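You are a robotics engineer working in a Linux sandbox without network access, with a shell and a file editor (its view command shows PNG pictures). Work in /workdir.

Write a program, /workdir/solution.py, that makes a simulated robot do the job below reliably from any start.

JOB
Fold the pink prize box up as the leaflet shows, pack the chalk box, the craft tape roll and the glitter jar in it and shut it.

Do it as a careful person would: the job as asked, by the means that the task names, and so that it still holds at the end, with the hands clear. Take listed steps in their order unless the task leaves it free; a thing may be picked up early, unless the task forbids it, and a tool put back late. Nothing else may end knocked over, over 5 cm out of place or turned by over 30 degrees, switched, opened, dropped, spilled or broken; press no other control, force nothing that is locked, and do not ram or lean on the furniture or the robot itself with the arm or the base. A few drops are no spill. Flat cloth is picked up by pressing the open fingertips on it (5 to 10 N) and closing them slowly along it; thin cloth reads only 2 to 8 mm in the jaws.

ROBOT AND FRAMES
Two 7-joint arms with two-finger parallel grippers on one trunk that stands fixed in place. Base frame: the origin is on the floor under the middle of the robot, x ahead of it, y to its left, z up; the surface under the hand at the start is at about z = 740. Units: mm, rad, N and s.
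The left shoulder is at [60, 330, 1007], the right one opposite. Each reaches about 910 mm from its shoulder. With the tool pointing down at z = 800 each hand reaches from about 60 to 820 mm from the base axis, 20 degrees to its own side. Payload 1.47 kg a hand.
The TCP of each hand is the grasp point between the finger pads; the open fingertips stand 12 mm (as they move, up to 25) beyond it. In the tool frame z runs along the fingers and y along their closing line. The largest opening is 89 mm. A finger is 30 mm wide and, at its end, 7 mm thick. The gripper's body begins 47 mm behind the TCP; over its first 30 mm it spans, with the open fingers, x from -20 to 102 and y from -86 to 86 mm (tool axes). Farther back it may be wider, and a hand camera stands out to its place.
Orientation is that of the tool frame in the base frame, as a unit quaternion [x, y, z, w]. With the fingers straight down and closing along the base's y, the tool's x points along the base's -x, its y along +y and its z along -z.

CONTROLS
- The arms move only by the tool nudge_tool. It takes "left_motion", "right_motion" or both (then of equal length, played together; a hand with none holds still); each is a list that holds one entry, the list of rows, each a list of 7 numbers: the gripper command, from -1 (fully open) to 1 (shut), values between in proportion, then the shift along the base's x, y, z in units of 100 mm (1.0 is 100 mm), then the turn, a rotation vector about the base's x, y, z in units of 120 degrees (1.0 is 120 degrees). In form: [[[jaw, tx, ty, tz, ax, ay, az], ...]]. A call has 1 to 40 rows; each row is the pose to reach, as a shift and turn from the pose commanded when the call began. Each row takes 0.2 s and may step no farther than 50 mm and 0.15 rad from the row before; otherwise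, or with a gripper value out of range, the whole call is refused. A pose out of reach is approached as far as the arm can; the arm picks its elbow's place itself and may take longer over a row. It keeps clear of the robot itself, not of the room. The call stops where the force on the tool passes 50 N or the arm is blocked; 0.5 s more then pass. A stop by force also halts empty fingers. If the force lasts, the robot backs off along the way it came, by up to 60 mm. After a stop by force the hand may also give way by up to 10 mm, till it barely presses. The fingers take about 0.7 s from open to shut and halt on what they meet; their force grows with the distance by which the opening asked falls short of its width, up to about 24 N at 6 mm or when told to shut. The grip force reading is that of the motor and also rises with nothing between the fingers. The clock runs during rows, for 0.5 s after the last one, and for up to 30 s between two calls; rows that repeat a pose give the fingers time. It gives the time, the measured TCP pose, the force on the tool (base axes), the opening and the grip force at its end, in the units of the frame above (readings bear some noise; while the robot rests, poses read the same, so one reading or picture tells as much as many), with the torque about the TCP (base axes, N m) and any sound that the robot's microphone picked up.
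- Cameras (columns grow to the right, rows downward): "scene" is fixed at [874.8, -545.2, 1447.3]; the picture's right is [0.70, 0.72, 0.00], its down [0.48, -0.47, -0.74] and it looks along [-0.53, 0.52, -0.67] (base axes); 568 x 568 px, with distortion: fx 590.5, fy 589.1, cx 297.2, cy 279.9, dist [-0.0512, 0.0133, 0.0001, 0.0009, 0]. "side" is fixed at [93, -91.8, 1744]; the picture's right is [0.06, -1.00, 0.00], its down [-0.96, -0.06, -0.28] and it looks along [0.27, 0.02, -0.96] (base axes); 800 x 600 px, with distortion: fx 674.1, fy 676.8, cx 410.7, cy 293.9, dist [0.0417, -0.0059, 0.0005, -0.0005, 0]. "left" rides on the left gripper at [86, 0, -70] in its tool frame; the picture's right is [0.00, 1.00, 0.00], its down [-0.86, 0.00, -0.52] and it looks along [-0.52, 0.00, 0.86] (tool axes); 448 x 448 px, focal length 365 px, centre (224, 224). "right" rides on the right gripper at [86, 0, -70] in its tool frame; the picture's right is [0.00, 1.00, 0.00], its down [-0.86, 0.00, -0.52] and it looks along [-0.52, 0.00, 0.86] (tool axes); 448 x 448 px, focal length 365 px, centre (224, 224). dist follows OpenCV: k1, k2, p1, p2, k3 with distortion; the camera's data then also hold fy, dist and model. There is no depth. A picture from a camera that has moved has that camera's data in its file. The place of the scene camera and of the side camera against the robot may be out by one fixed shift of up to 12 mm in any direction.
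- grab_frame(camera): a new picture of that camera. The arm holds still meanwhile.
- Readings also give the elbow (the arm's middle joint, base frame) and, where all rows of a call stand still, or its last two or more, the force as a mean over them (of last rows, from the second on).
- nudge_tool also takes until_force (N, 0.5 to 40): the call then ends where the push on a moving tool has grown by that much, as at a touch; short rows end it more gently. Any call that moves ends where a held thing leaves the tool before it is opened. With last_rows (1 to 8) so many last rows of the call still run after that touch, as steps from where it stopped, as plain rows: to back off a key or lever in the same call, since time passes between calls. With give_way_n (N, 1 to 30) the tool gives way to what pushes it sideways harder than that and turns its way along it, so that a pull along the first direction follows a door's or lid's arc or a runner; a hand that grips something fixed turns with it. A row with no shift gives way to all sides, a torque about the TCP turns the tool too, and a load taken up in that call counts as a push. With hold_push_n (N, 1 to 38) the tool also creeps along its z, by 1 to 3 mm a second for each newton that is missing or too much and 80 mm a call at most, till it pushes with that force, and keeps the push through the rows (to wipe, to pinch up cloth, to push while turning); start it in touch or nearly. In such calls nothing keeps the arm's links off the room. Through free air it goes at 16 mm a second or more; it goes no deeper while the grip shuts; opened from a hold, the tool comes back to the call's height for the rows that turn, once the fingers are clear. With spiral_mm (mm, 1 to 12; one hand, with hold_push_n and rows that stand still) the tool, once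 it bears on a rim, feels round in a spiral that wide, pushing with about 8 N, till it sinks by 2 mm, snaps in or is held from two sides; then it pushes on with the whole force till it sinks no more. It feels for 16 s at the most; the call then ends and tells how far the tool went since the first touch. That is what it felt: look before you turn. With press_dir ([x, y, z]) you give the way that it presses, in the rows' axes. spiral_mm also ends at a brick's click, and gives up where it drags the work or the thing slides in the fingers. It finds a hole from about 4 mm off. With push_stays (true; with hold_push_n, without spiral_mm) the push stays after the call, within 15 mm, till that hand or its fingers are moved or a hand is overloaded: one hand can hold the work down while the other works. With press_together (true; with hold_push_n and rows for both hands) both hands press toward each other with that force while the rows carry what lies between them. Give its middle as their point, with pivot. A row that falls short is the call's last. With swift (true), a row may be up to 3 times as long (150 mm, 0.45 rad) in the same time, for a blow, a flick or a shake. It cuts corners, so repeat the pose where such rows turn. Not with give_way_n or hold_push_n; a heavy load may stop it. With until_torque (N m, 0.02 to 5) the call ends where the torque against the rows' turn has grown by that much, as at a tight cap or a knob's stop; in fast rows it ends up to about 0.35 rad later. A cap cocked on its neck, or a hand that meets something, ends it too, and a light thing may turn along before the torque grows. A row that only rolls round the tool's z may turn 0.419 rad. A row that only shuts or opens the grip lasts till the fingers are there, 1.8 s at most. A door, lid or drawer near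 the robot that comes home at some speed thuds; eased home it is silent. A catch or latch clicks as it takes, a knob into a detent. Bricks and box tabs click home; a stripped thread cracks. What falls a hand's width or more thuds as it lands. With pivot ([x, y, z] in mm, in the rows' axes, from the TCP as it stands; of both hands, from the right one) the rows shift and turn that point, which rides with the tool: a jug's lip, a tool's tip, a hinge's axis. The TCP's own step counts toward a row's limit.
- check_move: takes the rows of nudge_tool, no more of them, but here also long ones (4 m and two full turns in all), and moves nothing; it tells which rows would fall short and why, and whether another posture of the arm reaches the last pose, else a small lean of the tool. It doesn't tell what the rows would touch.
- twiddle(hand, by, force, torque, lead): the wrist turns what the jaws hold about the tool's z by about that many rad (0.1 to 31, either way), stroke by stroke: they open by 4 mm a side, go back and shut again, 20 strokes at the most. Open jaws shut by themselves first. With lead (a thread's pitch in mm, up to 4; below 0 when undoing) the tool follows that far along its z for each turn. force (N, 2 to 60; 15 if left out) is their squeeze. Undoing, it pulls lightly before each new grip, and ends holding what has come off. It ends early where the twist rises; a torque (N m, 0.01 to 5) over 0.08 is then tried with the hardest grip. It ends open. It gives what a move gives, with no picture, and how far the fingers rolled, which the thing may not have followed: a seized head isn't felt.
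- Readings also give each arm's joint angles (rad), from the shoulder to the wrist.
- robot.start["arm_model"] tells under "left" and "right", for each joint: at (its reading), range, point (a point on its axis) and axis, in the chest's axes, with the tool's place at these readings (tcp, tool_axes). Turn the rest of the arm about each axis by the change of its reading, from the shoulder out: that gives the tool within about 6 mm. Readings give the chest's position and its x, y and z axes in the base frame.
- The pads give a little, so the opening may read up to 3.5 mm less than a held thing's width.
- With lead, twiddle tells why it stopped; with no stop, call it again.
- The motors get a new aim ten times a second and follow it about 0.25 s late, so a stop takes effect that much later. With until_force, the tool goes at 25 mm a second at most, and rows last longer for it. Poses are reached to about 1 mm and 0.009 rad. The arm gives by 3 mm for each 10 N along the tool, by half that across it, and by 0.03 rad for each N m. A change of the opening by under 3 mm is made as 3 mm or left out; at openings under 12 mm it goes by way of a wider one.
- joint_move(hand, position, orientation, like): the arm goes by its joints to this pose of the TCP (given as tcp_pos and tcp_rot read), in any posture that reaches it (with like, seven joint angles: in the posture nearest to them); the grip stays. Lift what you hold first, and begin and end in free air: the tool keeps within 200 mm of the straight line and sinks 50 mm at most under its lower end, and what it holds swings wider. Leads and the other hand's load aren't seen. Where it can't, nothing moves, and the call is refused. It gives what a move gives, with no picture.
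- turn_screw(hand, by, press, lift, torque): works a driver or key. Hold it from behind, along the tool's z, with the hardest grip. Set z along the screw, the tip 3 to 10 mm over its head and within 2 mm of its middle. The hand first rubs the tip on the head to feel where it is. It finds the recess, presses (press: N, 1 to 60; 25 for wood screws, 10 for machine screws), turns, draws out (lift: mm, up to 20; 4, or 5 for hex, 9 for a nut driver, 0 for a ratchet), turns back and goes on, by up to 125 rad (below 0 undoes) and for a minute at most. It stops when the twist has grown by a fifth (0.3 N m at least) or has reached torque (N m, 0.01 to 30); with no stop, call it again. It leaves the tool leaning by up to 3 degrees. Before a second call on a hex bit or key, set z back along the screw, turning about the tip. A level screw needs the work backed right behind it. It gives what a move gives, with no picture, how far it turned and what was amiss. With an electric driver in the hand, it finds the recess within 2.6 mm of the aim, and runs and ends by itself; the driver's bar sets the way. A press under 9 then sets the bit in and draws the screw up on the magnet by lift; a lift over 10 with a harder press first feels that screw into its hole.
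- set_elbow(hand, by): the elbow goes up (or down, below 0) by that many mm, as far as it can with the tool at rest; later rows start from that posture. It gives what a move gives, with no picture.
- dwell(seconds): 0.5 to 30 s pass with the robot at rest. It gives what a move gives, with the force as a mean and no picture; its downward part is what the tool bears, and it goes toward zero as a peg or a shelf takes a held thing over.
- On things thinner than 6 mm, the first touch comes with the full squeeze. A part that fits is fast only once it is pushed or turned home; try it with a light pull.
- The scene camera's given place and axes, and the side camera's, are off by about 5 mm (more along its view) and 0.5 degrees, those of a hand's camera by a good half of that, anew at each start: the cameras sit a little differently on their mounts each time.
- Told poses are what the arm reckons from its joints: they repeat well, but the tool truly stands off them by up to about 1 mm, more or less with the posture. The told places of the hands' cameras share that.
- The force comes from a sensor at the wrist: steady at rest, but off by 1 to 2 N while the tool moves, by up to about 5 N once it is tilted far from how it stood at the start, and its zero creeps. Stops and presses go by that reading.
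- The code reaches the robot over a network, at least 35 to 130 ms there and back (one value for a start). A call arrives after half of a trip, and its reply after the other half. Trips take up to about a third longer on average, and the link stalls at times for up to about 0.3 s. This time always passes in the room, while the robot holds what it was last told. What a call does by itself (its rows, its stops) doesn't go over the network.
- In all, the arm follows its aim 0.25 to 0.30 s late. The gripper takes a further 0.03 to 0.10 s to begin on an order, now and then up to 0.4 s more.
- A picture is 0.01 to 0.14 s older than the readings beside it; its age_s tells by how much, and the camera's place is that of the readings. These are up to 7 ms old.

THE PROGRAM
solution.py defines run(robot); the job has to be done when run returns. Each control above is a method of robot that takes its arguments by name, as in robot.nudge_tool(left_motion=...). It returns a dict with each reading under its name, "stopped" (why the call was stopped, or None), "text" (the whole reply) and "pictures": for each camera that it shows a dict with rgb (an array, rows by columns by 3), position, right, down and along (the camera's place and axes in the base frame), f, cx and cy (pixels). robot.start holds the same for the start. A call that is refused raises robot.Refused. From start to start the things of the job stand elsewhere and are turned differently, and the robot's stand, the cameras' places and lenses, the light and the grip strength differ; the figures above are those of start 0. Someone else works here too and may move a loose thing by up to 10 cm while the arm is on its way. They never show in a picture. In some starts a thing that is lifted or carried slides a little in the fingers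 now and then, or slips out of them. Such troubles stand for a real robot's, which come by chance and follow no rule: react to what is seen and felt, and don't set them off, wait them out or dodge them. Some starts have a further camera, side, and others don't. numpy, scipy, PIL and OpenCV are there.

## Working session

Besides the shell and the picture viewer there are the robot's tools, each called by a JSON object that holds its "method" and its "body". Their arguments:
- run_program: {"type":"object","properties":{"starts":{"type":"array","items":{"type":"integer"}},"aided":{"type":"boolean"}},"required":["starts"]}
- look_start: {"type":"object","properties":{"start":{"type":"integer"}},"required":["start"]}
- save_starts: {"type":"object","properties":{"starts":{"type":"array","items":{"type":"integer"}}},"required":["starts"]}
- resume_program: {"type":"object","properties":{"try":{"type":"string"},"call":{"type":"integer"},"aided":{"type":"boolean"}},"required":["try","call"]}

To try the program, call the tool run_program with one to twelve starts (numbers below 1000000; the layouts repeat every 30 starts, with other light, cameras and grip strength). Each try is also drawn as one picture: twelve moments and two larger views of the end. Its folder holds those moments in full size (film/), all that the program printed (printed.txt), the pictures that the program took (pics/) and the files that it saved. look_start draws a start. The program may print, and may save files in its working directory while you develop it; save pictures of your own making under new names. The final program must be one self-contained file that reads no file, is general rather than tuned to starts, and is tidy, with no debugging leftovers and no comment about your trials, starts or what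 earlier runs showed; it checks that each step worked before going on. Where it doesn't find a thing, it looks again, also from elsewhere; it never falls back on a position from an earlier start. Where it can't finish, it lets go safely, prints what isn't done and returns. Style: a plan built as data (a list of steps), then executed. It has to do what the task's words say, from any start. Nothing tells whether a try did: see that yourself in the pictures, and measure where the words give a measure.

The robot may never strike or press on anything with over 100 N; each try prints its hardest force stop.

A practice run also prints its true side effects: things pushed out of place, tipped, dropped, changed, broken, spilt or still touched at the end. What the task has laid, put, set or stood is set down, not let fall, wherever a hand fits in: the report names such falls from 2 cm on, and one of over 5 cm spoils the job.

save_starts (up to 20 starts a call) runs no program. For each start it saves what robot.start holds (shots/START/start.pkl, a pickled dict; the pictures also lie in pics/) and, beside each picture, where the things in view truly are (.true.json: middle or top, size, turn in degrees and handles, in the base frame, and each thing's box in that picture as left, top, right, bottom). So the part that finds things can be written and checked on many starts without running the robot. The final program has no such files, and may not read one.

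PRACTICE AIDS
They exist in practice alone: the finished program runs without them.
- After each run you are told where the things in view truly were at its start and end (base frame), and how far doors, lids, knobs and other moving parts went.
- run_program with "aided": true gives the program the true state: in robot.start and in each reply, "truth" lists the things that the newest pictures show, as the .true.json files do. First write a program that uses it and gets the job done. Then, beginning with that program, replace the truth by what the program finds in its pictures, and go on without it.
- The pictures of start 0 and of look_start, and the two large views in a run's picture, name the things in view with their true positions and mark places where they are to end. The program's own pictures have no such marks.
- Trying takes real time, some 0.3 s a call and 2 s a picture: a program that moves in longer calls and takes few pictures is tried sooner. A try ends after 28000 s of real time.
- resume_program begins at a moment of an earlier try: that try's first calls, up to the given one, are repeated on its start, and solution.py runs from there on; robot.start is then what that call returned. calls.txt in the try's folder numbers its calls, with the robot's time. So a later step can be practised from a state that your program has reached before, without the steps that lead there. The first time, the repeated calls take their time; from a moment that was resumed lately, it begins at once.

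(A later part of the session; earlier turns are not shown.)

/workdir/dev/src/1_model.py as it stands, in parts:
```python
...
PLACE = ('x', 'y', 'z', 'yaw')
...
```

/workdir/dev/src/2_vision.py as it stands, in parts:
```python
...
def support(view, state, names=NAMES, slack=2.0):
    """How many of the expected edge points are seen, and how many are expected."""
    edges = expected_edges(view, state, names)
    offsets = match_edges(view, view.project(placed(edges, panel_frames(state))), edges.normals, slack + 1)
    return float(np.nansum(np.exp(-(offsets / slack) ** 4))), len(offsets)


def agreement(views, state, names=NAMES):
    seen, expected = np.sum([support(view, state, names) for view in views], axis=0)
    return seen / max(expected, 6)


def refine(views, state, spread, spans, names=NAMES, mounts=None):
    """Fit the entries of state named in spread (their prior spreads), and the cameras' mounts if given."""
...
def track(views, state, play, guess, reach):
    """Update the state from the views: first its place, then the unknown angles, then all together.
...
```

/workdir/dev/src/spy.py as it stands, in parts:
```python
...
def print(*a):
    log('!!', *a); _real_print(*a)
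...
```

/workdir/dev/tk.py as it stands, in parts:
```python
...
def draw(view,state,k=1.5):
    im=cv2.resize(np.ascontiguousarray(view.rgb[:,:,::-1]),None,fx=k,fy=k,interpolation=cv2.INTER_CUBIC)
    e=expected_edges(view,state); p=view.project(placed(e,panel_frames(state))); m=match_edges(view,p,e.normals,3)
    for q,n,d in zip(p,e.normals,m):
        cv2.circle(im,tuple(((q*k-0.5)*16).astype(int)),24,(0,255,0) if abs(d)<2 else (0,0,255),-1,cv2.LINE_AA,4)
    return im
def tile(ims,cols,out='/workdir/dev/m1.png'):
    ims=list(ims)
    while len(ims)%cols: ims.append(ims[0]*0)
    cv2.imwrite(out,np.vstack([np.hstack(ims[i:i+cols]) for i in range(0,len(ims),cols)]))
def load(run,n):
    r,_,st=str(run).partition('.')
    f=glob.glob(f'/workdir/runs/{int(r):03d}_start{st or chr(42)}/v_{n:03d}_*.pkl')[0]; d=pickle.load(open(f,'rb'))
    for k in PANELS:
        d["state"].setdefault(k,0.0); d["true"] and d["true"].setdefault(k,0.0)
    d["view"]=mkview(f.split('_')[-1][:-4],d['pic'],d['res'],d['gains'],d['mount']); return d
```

```bash
cd /workdir/dev; cat > fb.py <<'E'
from tk import *
ims=[]
for run,ns in (('36.18',(6,7,9,10,12,13,15,16,20)),('36.9',(6,7,9,10,12,13,15,16,20)),('36.10',(30,31,33,34,36,37,39,40,45))):
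    ds=[load(run,n) for n in ns]; views=[d['view'] for d in ds]; st=dict(ds[-1]['state']); mounts={h:np.zeros(6) for h in ('left','right')}
    st=refine(views,st,{'x':20,'y':20,'yaw':5},(16,10,6,4,3,3),mounts=mounts)
    T=ds[-1]['true']; print(run,[round(st[k]-T[k],1) for k in ('x','y','yaw')],[('%.2f'%agreement([v],st),support(v,st)[1]) for v in views],[m.round(2) for m in mounts.values()])
    f=[agreement([v],st) for v in views]
    for k in np.argsort(f)[:2]: ims.append(draw(views[k],st,1.1))
tile(ims,3)
E
python3 fb.py
```

```text
36.18 [np.float64(0.4), np.float64(1.5), np.float64(0.6)] [('0.82', 148), ('0.45', 114), ('0.94', 100), ('0.97', 86), ('0.78', 102), ('0.98', 54), ('0.99', 237), ('0.77', 186), ('0.99', 142)] [array([ 2.65, -0.72,  3.57,  0.44, -0.44,  0.55]), array([-3.52, -3.35,  8.54, -0.05, -0.71,  0.5 ])]
36.9 [np.float64(0.4), np.float64(1.2), np.float64(-0.2)] [('0.80', 152), ('0.41', 115), ('0.91', 137), ('0.47', 100), ('0.93', 134), ('0.53', 63), ('0.90', 230), ('0.85', 164), ('0.91', 150)] [array([ 0.78, -1.43, -5.89, -0.19,  0.47, -0.2 ]), array([-1.38, -1.04,  2.13,  0.22,  0.14, -0.47])]Traceback (most recent call last):
  File "/workdir/dev/fb.py", line 4, in <module>
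    ds=[load(run,n) for n in ns]; views=[d['view'] for d in ds]; st=dict(ds[-1]['state']); mounts={h:np.zeros(6) for h in ('left','right')}
        ~~~~^^^^^^^
  File "/workdir/dev/tk.py", line 20, in load
    f=glob.glob(f'/workdir/runs/{int(r):03d}_start{st or chr(42)}/v_{n:03d}_*.pkl')[0]; d=pickle.load(open(f,'rb'))
      ~~~~~~~~~~~~~~~~~~~~~~~~~~~~~~~~~~~~~~~~~~~~~~~~~~~~~~~~~~~~~~~~~~~~~~~~~~~~~^^^
IndexError: list index out of range
```

View /workdir/dev/m1.png

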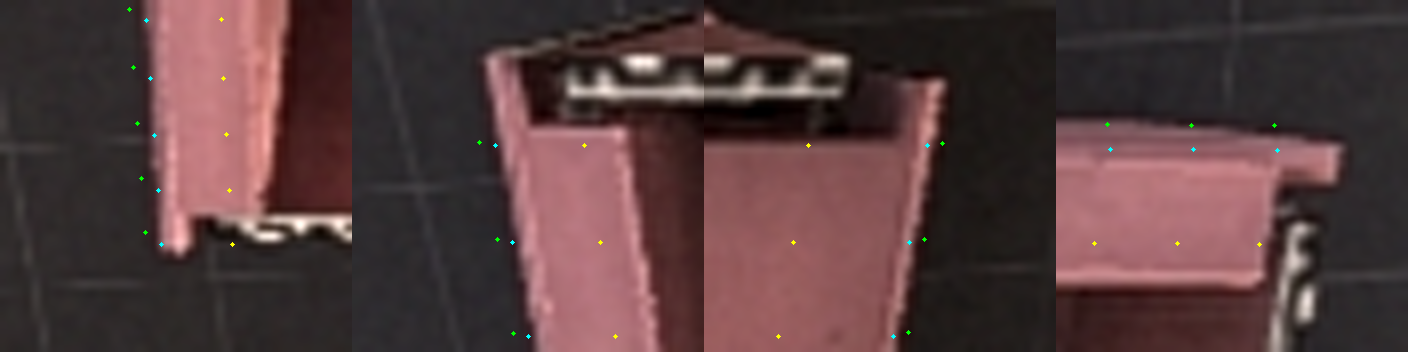

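```bash
cd /workdir/dev; sed -i "s/,('36.10',(30,31,33,34,36,37,39,40,45)))/)/; s/tile(ims,3)/tile(ims,4)/" fb.py; python3 fb.py >/dev/null
```

```text
(no output)
```

View /workdir/dev/m1.png

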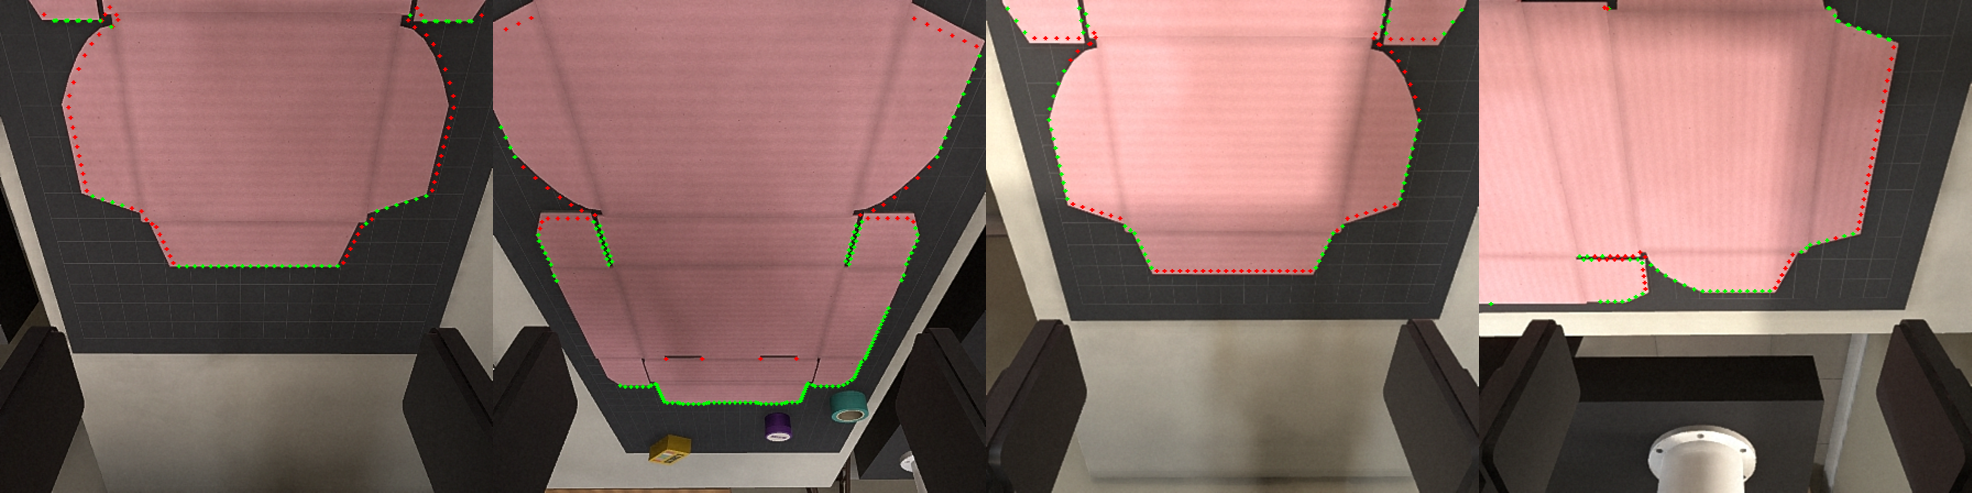

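```bash
cd /workdir/dev; cat > fb2.py <<'E'
from tk import *
np.set_printoptions(precision=2,suppress=True,linewidth=200)
for run in ('36.18','36.9'):
  for n in (6,9,12,15,20,7,10,13,16,28,31,34,37):
    d=load(run,n); v=d['view']; T=dict(load(run,20)['true']); T['z']=748.
    st={**d['state'],**{k:T[k] for k in PLACE}}; m={v.camera:np.zeros(6)}
    refine([v],st,{'x':0.01},(16,10,6,4,3,3,3),mounts=m)
    print(run,n,v.camera,'%.2f'%agreement([v],st),m[v.camera],round(v.focal[0],1),d['pic'].get('age_s'),d['pic'].get('dist'))
E
python3 fb2.py
```

```text
36.18 6 left 0.89 [ 2.44  0.12  3.74 -0.06 -0.17  0.09] 364.7 0.03 None
36.18 9 left 0.96 [ 3.81  0.34  3.94  0.19 -0.37 -0.04] 364.7 0.022 None
36.18 12 left 0.82 [ 4.34  0.52  3.36  0.25 -0.32 -0.05] 364.7 0.029 None
36.18 15 left 1.00 [ 3.76  0.68  4.42  0.46 -0.11  0.07] 364.7 0.047 None
36.18 20 left 0.99 [ 3.23  0.65  3.97  0.45 -0.19  0.07] 364.7 0.019 None
36.18 7 right 1.00 [ 0.44 -1.72  9.34 -0.14 -0.16  0.23] 364.7 0.041 None
36.18 10 right 0.99 [ 0.14 -1.18  9.24 -0.15 -0.11  0.21] 364.7 0.024 None
36.18 13 right 0.99 [-0.27 -0.74  8.95 -0.12 -0.11  0.15] 364.7 0.041 None
36.18 16 right 0.97 [-0.07  0.26 10.18 -0.34 -0.32  0.18] 364.7 0.049 None
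36.18 28 right 0.99 [ 0.23 -1.34  9.56 -0.18 -0.2   0.24] 364.7 0.029 None
36.18 31 right 1.00 [ 0.08 -1.13  9.37 -0.14 -0.12  0.21] 364.7 0.045 None
36.18 34 right 0.99 [-0.04 -0.83  9.1  -0.12 -0.12  0.17] 364.7 0.039 None
36.18 37 right 0.99 [ 0.02  0.06  9.9  -0.34 -0.28  0.18] 364.7 0.046 None
36.9 6 left 0.82 [-0.31 -1.2  -6.27 -0.43  0.16 -0.09] 364.7 0.039 None
36.9 9 left 0.97 [ 0.11 -1.4  -4.46 -0.18  0.01 -0.24] 364.7 0.038 None
36.9 12 left 0.97 [ 0.8  -1.32 -5.33  0.07  0.11 -0.25] 364.7 0.021 None
36.9 15 left 0.91 [-0.65 -0.77 -5.28 -0.09  0.27 -0.16] 364.7 0.015 None
36.9 20 left 0.93 [-0.91 -0.98 -6.18 -0.05  0.24 -0.13] 364.7 0.016 None
36.9 7 right 0.99 [-0.39 -1.09  1.57 -0.07  0.08 -0.1 ] 364.7 0.031 None
36.9 10 right 0.87 [-1.59 -0.25  2.09 -0.09  0.22 -0.03] 364.7 0.043 None
36.9 13 right 0.97 [-1.71 -0.12  0.77  0.01  0.21 -0.06] 364.7 0.026 None
36.9 16 right 0.96 [-0.76  0.7   2.34  0.08  0.18 -0.12] 364.7 0.044 None
36.9 28 right 0.85 [-0.19 -1.48  1.94 -0.05  0.06 -0.06] 364.7 0.021 None
36.9 31 right 0.94 [-1.96 -0.32  1.79 -0.04  0.16 -0.08] 364.7 0.023 None
36.9 34 right 0.97 [-1.69 -0.14  1.07 -0.07  0.19 -0.09] 364.7 0.014 None
36.9 37 right 0.84 [-0.81  0.44  2.73  0.13  0.22 -0.02] 364.7 0.035 None
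```

```bash
cd /workdir/dev; cat > fb3.py <<'E'
from tk import *
np.set_printoptions(precision=2,suppress=True,linewidth=200)
for run in ('36.18','36.9'):
  ds=[load(run,n) for n in (6,7,9,10,12,13,15,16,20)]; views=[d['view'] for d in ds]; T=ds[-1]['true']
  print('true xy of each view',[(round(d['true']['x'],1),round(d['true']['y'],1),round(d['true']['yaw'],2)) for d in ds[::4]])
  for mode in ('own','true'):
    st=dict(ds[-1]['state']); mounts={h:np.zeros(6) for h in ('left','right')}
    if mode=='true': st.update({k:T[k] for k in ('x','y','yaw')})
    for sp in ((16,),(16,),(10,),(10,),(6,),(4,3,3)):
        st=refine(views,st,{'x':20,'y':20,'yaw':5},sp,mounts=mounts)
        print(run,mode,sp,np.array([st[k]-T[k] for k in ('x','y','yaw')]),np.array([agreement([v],st) for v in views]),*mounts.values())
E
python3 fb3.py
```

```text
true xy of each view [(np.float64(391.3), np.float64(-79.5), np.float64(-0.57)), (np.float64(391.3), np.float64(-79.5), np.float64(-0.57)), (np.float64(391.4), np.float64(-79.5), np.float64(-0.55))]
36.18 own (16,) [-0.02  1.    0.17] [0.76 0.7  0.88 0.93 0.8  0.9  0.97 0.83 0.98] [ 4.59 -0.58  3.77  0.42  0.    0.33] [-3.07 -1.21  9.91 -0.26 -0.72  0.11]
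36.18 own (16,) [0.   0.97 0.18] [0.73 0.81 0.87 0.88 0.79 0.89 0.98 0.84 0.98] [ 4.44 -0.61  3.89  0.44 -0.03  0.34] [-2.78 -1.31  9.38 -0.25 -0.69  0.13]
36.18 own (10,) [0.02 1.05 0.22] [0.74 0.77 0.88 0.87 0.79 0.89 0.98 0.83 0.99] [ 4.26 -0.62  3.83  0.45 -0.07  0.37] [-3.12 -1.54  9.3  -0.23 -0.75  0.12]
36.18 own (10,) [0.01 1.06 0.21] [0.74 0.78 0.88 0.86 0.79 0.87 0.99 0.83 0.99] [ 4.26 -0.58  3.84  0.44 -0.06  0.37] [-2.93 -1.53  9.4  -0.22 -0.72  0.13]
36.18 own (6,) [0.07 1.2  0.28] [0.78 0.66 0.9  0.85 0.79 0.88 0.99 0.81 0.99] [ 3.86 -0.57  3.75  0.44 -0.15  0.41] [-3.16 -1.82  9.16 -0.19 -0.74  0.14]
36.18 own (4, 3, 3) [0.4  1.52 0.57] [0.82 0.45 0.94 0.97 0.78 0.98 0.99 0.77 0.99] [ 2.64 -0.72  3.57  0.44 -0.44  0.55] [-3.55 -3.39  8.53 -0.05 -0.71  0.49]
36.18 true (16,) [-0.02  0.97  0.19] [0.74 0.72 0.87 0.93 0.79 0.91 0.97 0.83 0.98] [ 4.51 -0.59  3.82  0.43 -0.01  0.33] [-3.14 -1.31  9.84 -0.24 -0.73  0.09]
36.18 true (16,) [0.   0.97 0.18] [0.74 0.8  0.87 0.88 0.79 0.9  0.98 0.84 0.98] [ 4.42 -0.62  3.88  0.44 -0.03  0.34] [-2.79 -1.3   9.37 -0.25 -0.69  0.13]
36.18 true (10,) [0.02 1.05 0.22] [0.75 0.78 0.88 0.87 0.79 0.89 0.98 0.83 0.99] [ 4.26 -0.62  3.83  0.45 -0.07  0.37] [-3.11 -1.54  9.29 -0.23 -0.75  0.12]
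36.18 true (10,) [0.01 1.06 0.21] [0.74 0.78 0.88 0.86 0.79 0.87 0.99 0.83 0.99] [ 4.26 -0.59  3.84  0.44 -0.06  0.37] [-2.93 -1.53  9.4  -0.22 -0.72  0.13]
36.18 true (6,) [0.07 1.2  0.28] [0.78 0.66 0.9  0.85 0.79 0.88 0.99 0.81 0.99] [ 3.86 -0.57  3.75  0.44 -0.15  0.41] [-3.16 -1.82  9.16 -0.19 -0.74  0.14]
36.18 true (4, 3, 3) [0.4  1.52 0.57] [0.82 0.45 0.94 0.97 0.78 0.98 0.99 0.77 0.99] [ 2.64 -0.72  3.57  0.44 -0.44  0.55] [-3.55 -3.39  8.53 -0.05 -0.71  0.49]
true xy of each view [(np.float64(439.2), np.float64(-171.5), np.float64(-0.51)), (np.float64(439.2), np.float64(-171.5), np.float64(-0.51)), (np.float64(439.2), np.float64(-171.6), np.float64(-0.53))]
36.9 own (16,) [ 0.46  0.48 -0.17] [0.74 0.57 0.85 0.67 0.94 0.9  0.89 0.83 0.91] [ 2.   -1.39 -5.6  -0.19  0.63 -0.09] [-2.56 -1.42  1.99  0.17 -0.02 -0.49]
36.9 own (16,) [ 0.47  0.47 -0.18] [0.75 0.58 0.84 0.67 0.94 0.89 0.89 0.83 0.91] [ 2.05 -1.25 -5.68 -0.22  0.64 -0.09] [-2.35 -1.34  1.99  0.15  0.02 -0.47]
36.9 own (10,) [ 0.46  0.68 -0.18] [0.76 0.51 0.86 0.62 0.95 0.89 0.89 0.83 0.91] [ 1.75 -1.2  -5.73 -0.23  0.6  -0.1 ] [-2.76 -1.51  2.04  0.2  -0.05 -0.54]
36.9 own (10,) [ 0.47  0.68 -0.18] [0.76 0.51 0.87 0.62 0.95 0.89 0.89 0.82 0.91] [ 1.73 -1.22 -5.73 -0.23  0.6  -0.1 ] [-2.84 -1.54  2.05  0.21 -0.06 -0.55]
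36.9 own (6,) [ 0.46  0.9  -0.17] [0.79 0.45 0.9  0.57 0.95 0.85 0.91 0.82 0.92] [ 1.32 -1.22 -5.79 -0.22  0.54 -0.13] [-3.09 -1.59  2.07  0.24 -0.1  -0.59]
36.9 own (4, 3, 3) [ 0.39  1.15 -0.2 ] [0.8  0.41 0.91 0.47 0.93 0.53 0.9  0.85 0.91] [ 0.78 -1.43 -5.89 -0.19  0.47 -0.2 ] [-1.38 -1.04  2.13  0.22  0.14 -0.47]
36.9 true (16,) [ 0.45  0.41 -0.18] [0.71 0.6  0.81 0.68 0.94 0.9  0.9  0.83 0.91] [ 2.11 -1.33 -5.62 -0.19  0.66 -0.07] [-2.43 -1.35  2.04  0.16  0.   -0.49]
36.9 true (16,) [ 0.48  0.47 -0.18] [0.75 0.57 0.84 0.67 0.94 0.89 0.89 0.83 0.91] [ 2.05 -1.25 -5.68 -0.22  0.64 -0.09] [-2.31 -1.34  1.99  0.16  0.02 -0.47]
36.9 true (10,) [ 0.47  0.68 -0.18] [0.76 0.51 0.86 0.62 0.95 0.89 0.89 0.82 0.91] [ 1.75 -1.2  -5.73 -0.23  0.6  -0.1 ] [-2.77 -1.52  2.05  0.21 -0.05 -0.54]
36.9 true (10,) [ 0.47  0.68 -0.18] [0.76 0.51 0.87 0.62 0.95 0.89 0.89 0.82 0.91] [ 1.73 -1.22 -5.73 -0.23  0.6  -0.1 ] [-2.84 -1.55  2.05  0.21 -0.06 -0.55]
36.9 true (6,) [ 0.46  0.9  -0.17] [0.79 0.45 0.9  0.57 0.95 0.85 0.91 0.82 0.92] [ 1.32 -1.22 -5.79 -0.22  0.54 -0.13] [-3.09 -1.59  2.07  0.24 -0.1  -0.59]
36.9 true (4, 3, 3) [ 0.39  1.15 -0.2 ] [0.8  0.41 0.91 0.47 0.93 0.53 0.9  0.85 0.91] [ 0.78 -1.43 -5.89 -0.19  0.47 -0.2 ] [-1.38 -1.04  2.13  0.22  0.14 -0.47]
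```

```bash
cd /workdir/dev; sed -n '/^== 1 .*try 0/,/^== 3/p' ../runs/036_start10/log.txt | grep -v "stand_cle\|park" | cut -c1-170 | sed 's/fold_side:[0-9]* //' | head -70
```

```text
== 1 fold the near side up try 0 call 45 t=58
#46 hold:670 l(-0.3,45.7,59.0) F(-1,-0,1) w30 | 
#47 bear_on:656 touch:574 l(0.1,44.8,9.2) F(-1,0,1) w30 el1178 | 
#48 bear_on:660 push:578 l(1.1,44.7,8.4) F(-8,10,28) w32 g5 el1176 | 
#49 _spy_look:1476 look:645 r(-69.5,-15.0,158.9) F(0,-0,0) w89 | ~=468,-257,-3.5
   look#50 err(-1.9,-0.0,-0.1) a0.75
#51 fold_flat:788 r(-109.0,10.5,82.1) F(-0,0,0) w70 | 
#52 fold_flat:790 r(-107.8,10.2,9.9) F(0,-0,0) w70 | ~=469,-257,-3.5
#53 fold_flat:791 touch:574 r(-108.4,10.2,2.9) F(0,0,0) w70 | ~=469,-258,-3.5
#54 fold_flat:793 r(-100.6,9.6,3.1) F(0,0,0) w70 | ~=469,-258,-4.0
#55 prise:775 push:578 r(-95.0,9.2,2.2) F(-12,2,4) w73 g7 | ~=470,-258,-3.5
#56 prise:779 push:578 r(-88.2,7.7,16.4) F(-13,-1,0) w72 g7 | SN=18 ~=474,-259,-3.0
#57 prise:779 push:578 r(-78.1,8.0,33.6) F(-12,-4,6) w73 g7 | SN=41
#58 fold_flat:796 r(-105.7,12.7,37.9) F(-0,-0,0) w70 | SN=16
#59 fold_flat:800 r(-99.1,8.9,7.5) F(0,0,0) w70 | 
#60 prise:775 push:578 r(-89.0,9.3,7.5) F(-5,2,1) w71 | SN=15
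#61 prise:779 push:578 r(-85.0,9.4,17.7) F(-8,1,2) w72 g4 | SN=28
#62 prise:779 push:578 r(-78.5,9.4,27.3) F(-6,1,1) w71 g4 | SN=42 ch=308,-60,758,t0
#63 fold_flat:804 r(-59.3,9.3,38.2) F(-4,0,2) w71 | SN=70 cr=535,40,758,t0 gl=324,34,760,t0
#64 fold_flat:808 r(-33.7,-11.3,27.7) F(-3,1,7) w37 | bN=-3 SN=137 fN=-3 ~=475,-259,-3.0
#65 fold_flat:809 insist:586 r(-36.3,-11.5,25.0) F(-3,1,9) w37 | bN=-8 SN=139 fN=-8
#66 fold_flat:810 dwell:589 | bN=-10 SN=140 fN=-10 ~=475,-260,-3.0
#67 fold_flat:812 r(-80.0,-11.9,38.4) F(0,0,-0) w36 | bN=-1 SN=83 fN=-1
#68 fold_flat:813 r(-85.1,-12.4,82.8) F(0,-0,0) w36 | ch=308,-61,758,t0 gl=324,33,760,t0
#69 _spy_look:1476 look:645 r(-69.3,-14.1,159.7) F(1,0,0) w89 | 
#71 _spy_look:1476 look:645 r(-69.8,-15.0,209.1) F(0,-0,-0) w89 | 
   look failed
   look#72 err(-8.5,2.6,-1.0) a0.16 SN=0/83
!! fold the near side up: the box does not look as it should
#73 let_go:685 rise:567 l(0.5,46.7,64.5) F(-1,0,0) w30 | cr=535,39,758,t0 stopped in row 3 (left hand): the held thing left 
#74 let_go:685 rise:567 l(2.2,44.7,93.6) F(-2,0,1) w30 | 
#80 refit:705 l(0.1,129.8,219.6) F(0,-0,-0) w89 | 
#82 refit:705 r(0.4,-200.4,220.0) F(0,-0,0) w89 | 
== 1 fold the near side up try 1 call 83 t=136
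#84 hold:670 l(-0.5,45.0,60.2) F(-1,0,1) w30 | 
#85 bear_on:656 touch:574 l(0.4,44.9,9.0) F(-2,0,1) w30 el1171 | 
#86 bear_on:660 push:578 l(1.1,44.6,8.4) F(-8,10,28) w32 g5 el1170 | 
#87 _spy_look:1476 look:645 r(-70.6,-14.7,160.4) F(0,-0,0) w89 el1169 | 
   look#88 err(-1.6,0.9,-0.0) a0.98 SN=84/83
#89 fold_flat:788 r(-108.8,9.8,82.7) F(0,-0,0) w70 el1133 | 
#90 fold_flat:807 r(-83.8,-12.3,33.2) F(-2,-0,0) w35 el1140 | SN=127
#91 fold_flat:808 r(-33.8,-11.5,24.5) F(-7,-1,14) w37 g4 el1140 | bN=-22 SN=145 fN=-22 ~=476,-261,-3.0
#92 fold_flat:809 insist:586 r(-32.3,-11.7,21.4) F(-6,-1,18) w37 g4 el1139 | bN=-40 SN=151 fN=-40
#93 fold_flat:809 insist:586 r(-34.6,-11.6,14.9) F(-5,0,12) w37 el1138 | bN=-70 SN=159 fN=-70
#94 fold_flat:809 insist:586 r(-33.2,-11.8,16.6) F(-2,1,7) w36 el1138 | SN=158
#95 fold_flat:809 insist:586 r(-32.9,-11.8,18.2) F(-0,0,6) w36 el1139 | bN=-65 SN=156 fN=-65
#96 fold_flat:810 dwell:589 | bN=-64 fN=-64 ~=476,-262,-3.0
#97 fold_flat:812 r(-78.0,-11.1,39.8) F(-0,0,0) w35 el1142 | bN=-35 SN=92 fN=-35
#98 fold_flat:813 r(-82.6,-11.2,81.9) F(-0,0,0) w35 el1144 | ~=477,-262,-3.0
#99 _spy_look:1476 look:645 r(-70.4,-15.2,159.5) F(0,0,-0) w89 el1166 | 
   look#100 err(-1.8,0.8,-0.0) a0.74 bN=-12/-35 SN=94/92 fN=-12/-35
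   -> miss -7.6
== 2 fold the far side up try 0 call 100 t=172
#101 fold_flat:788 r(109.1,10.6,82.2) F(1,0,0) w70 el1149 | 
#102 fold_flat:790 r(106.8,10.1,9.7) F(0,0,0) w70 el1122 | 
#103 fold_flat:791 touch:574 r(107.7,10.4,2.5) F(-0,0,1) w70 el1119 | 
#104 fold_flat:793 r(101.0,9.5,3.1) F(2,1,1) w70 el1120 | 
#105 prise:775 push:578 r(99.3,9.1,5.0) F(14,-1,-0) w72 g7 el1122 | SF=3
#106 prise:779 push:578 r(94.8,9.1,22.4) F(12,-1,2) w72 g6 el1131 | SF=25 ~=476,-262,-3.0
#107 prise:779 push:578 r(83.1,9.0,38.2) F(9,-0,4) w72 g6 el1141 | SF=48
#108 fold_flat:796 r(107.5,11.4,31.8) F(0,0,-0) w70 el1127 | SF=20
#109 fold_flat:800 r(100.0,9.2,8.7) F(0,0,0) w70 el1121 | ~=476,-263,-3.0
#110 prise:775 push:578 r(95.5,8.6,11.3) F(6,-0,1) w71 g3 el1125 | SF=23
#111 prise:779 push:578 r(89.5,8.5,21.5) F(5,-0,1) w71 g3 el1131 | SF=37
#112 prise:779 push:578 r(82.0,8.3,30.2) F(5,-1,-0) w71 el1137 | SF=51
#113 fold_flat:804 r(63.4,8.3,40.1) F(3,-0,0) w71 el1146 | SF=77
#114 fold_flat:808 r(39.9,-11.2,28.4) F(7,-0,6) w37 g4 el1156 | bF=-8 SF=139 fF=-8
#115 fold_flat:809 insist:586 r(38.3,-11.3,26.2) F(6,0,11) w37 g4 el1156 | bF=-17 SF=143 fF=-17
#116 fold_flat:809 insist:586 r(37.2,-11.3,25.1) F(4,2,13) w37 el1156 | bF=-24 SF=145 fF=-24
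#117 fold_flat:810 dwell:589 | bF=-37 SF=149 fF=-37 ch=308,-62,758,t0 cr=535,38,758,t0 gl=324,32,760,t0
```

```bash
cd /workdir/dev; cat > t1.py <<'E'
from tk import *
ims=[]
for n in (50,70,72):
    d=load('36.10',n); v=d['view']; T=d['true']
    for g in d['ranges'] or [{}]:
        st=track([v],d['state'],d['play'],g,24); print(n,g,[round(st[k]-T[k],1) for k in ('x','y','yaw')],st['near side'],'%.2f'%agreement([v],st),support(v,st))
    ims.append(draw(v,st,1.3))
print(d['mount'])
tile(ims,3)
E
python3 t1.py
```

```text
50 {} [np.float64(-1.9), np.float64(-0.0), np.float64(-0.1)] 0.0 0.75 (79.68584687216715, 106)
70 {'near side': (0, 60)} [np.float64(-8.1), np.float64(-0.5), np.float64(-0.5)] 52.5 0.25 (17.85358742903397, 72)
70 {'near side': (60, 110), 'near back ear': -12, 'near front ear': -12} [np.float64(-8.1), np.float64(-0.4), np.float64(-0.4)] 91.652617284956 0.54 (47.09628525811269, 88)
72 {'near side': (0, 60)} [np.float64(-4.7), np.float64(-0.1), np.float64(-0.9)] 60.06914413671362 0.44 (36.45146160903028, 82)
72 {'near side': (60, 110), 'near back ear': -12, 'near front ear': -12} [np.float64(-6.1), np.float64(-0.4), np.float64(-1.4)] 89.32175279938018 0.61 (57.50307834702508, 94)
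[ 1.91561402  1.33753653  2.4516909  -0.22740404  0.1356079   0.18639164]
```

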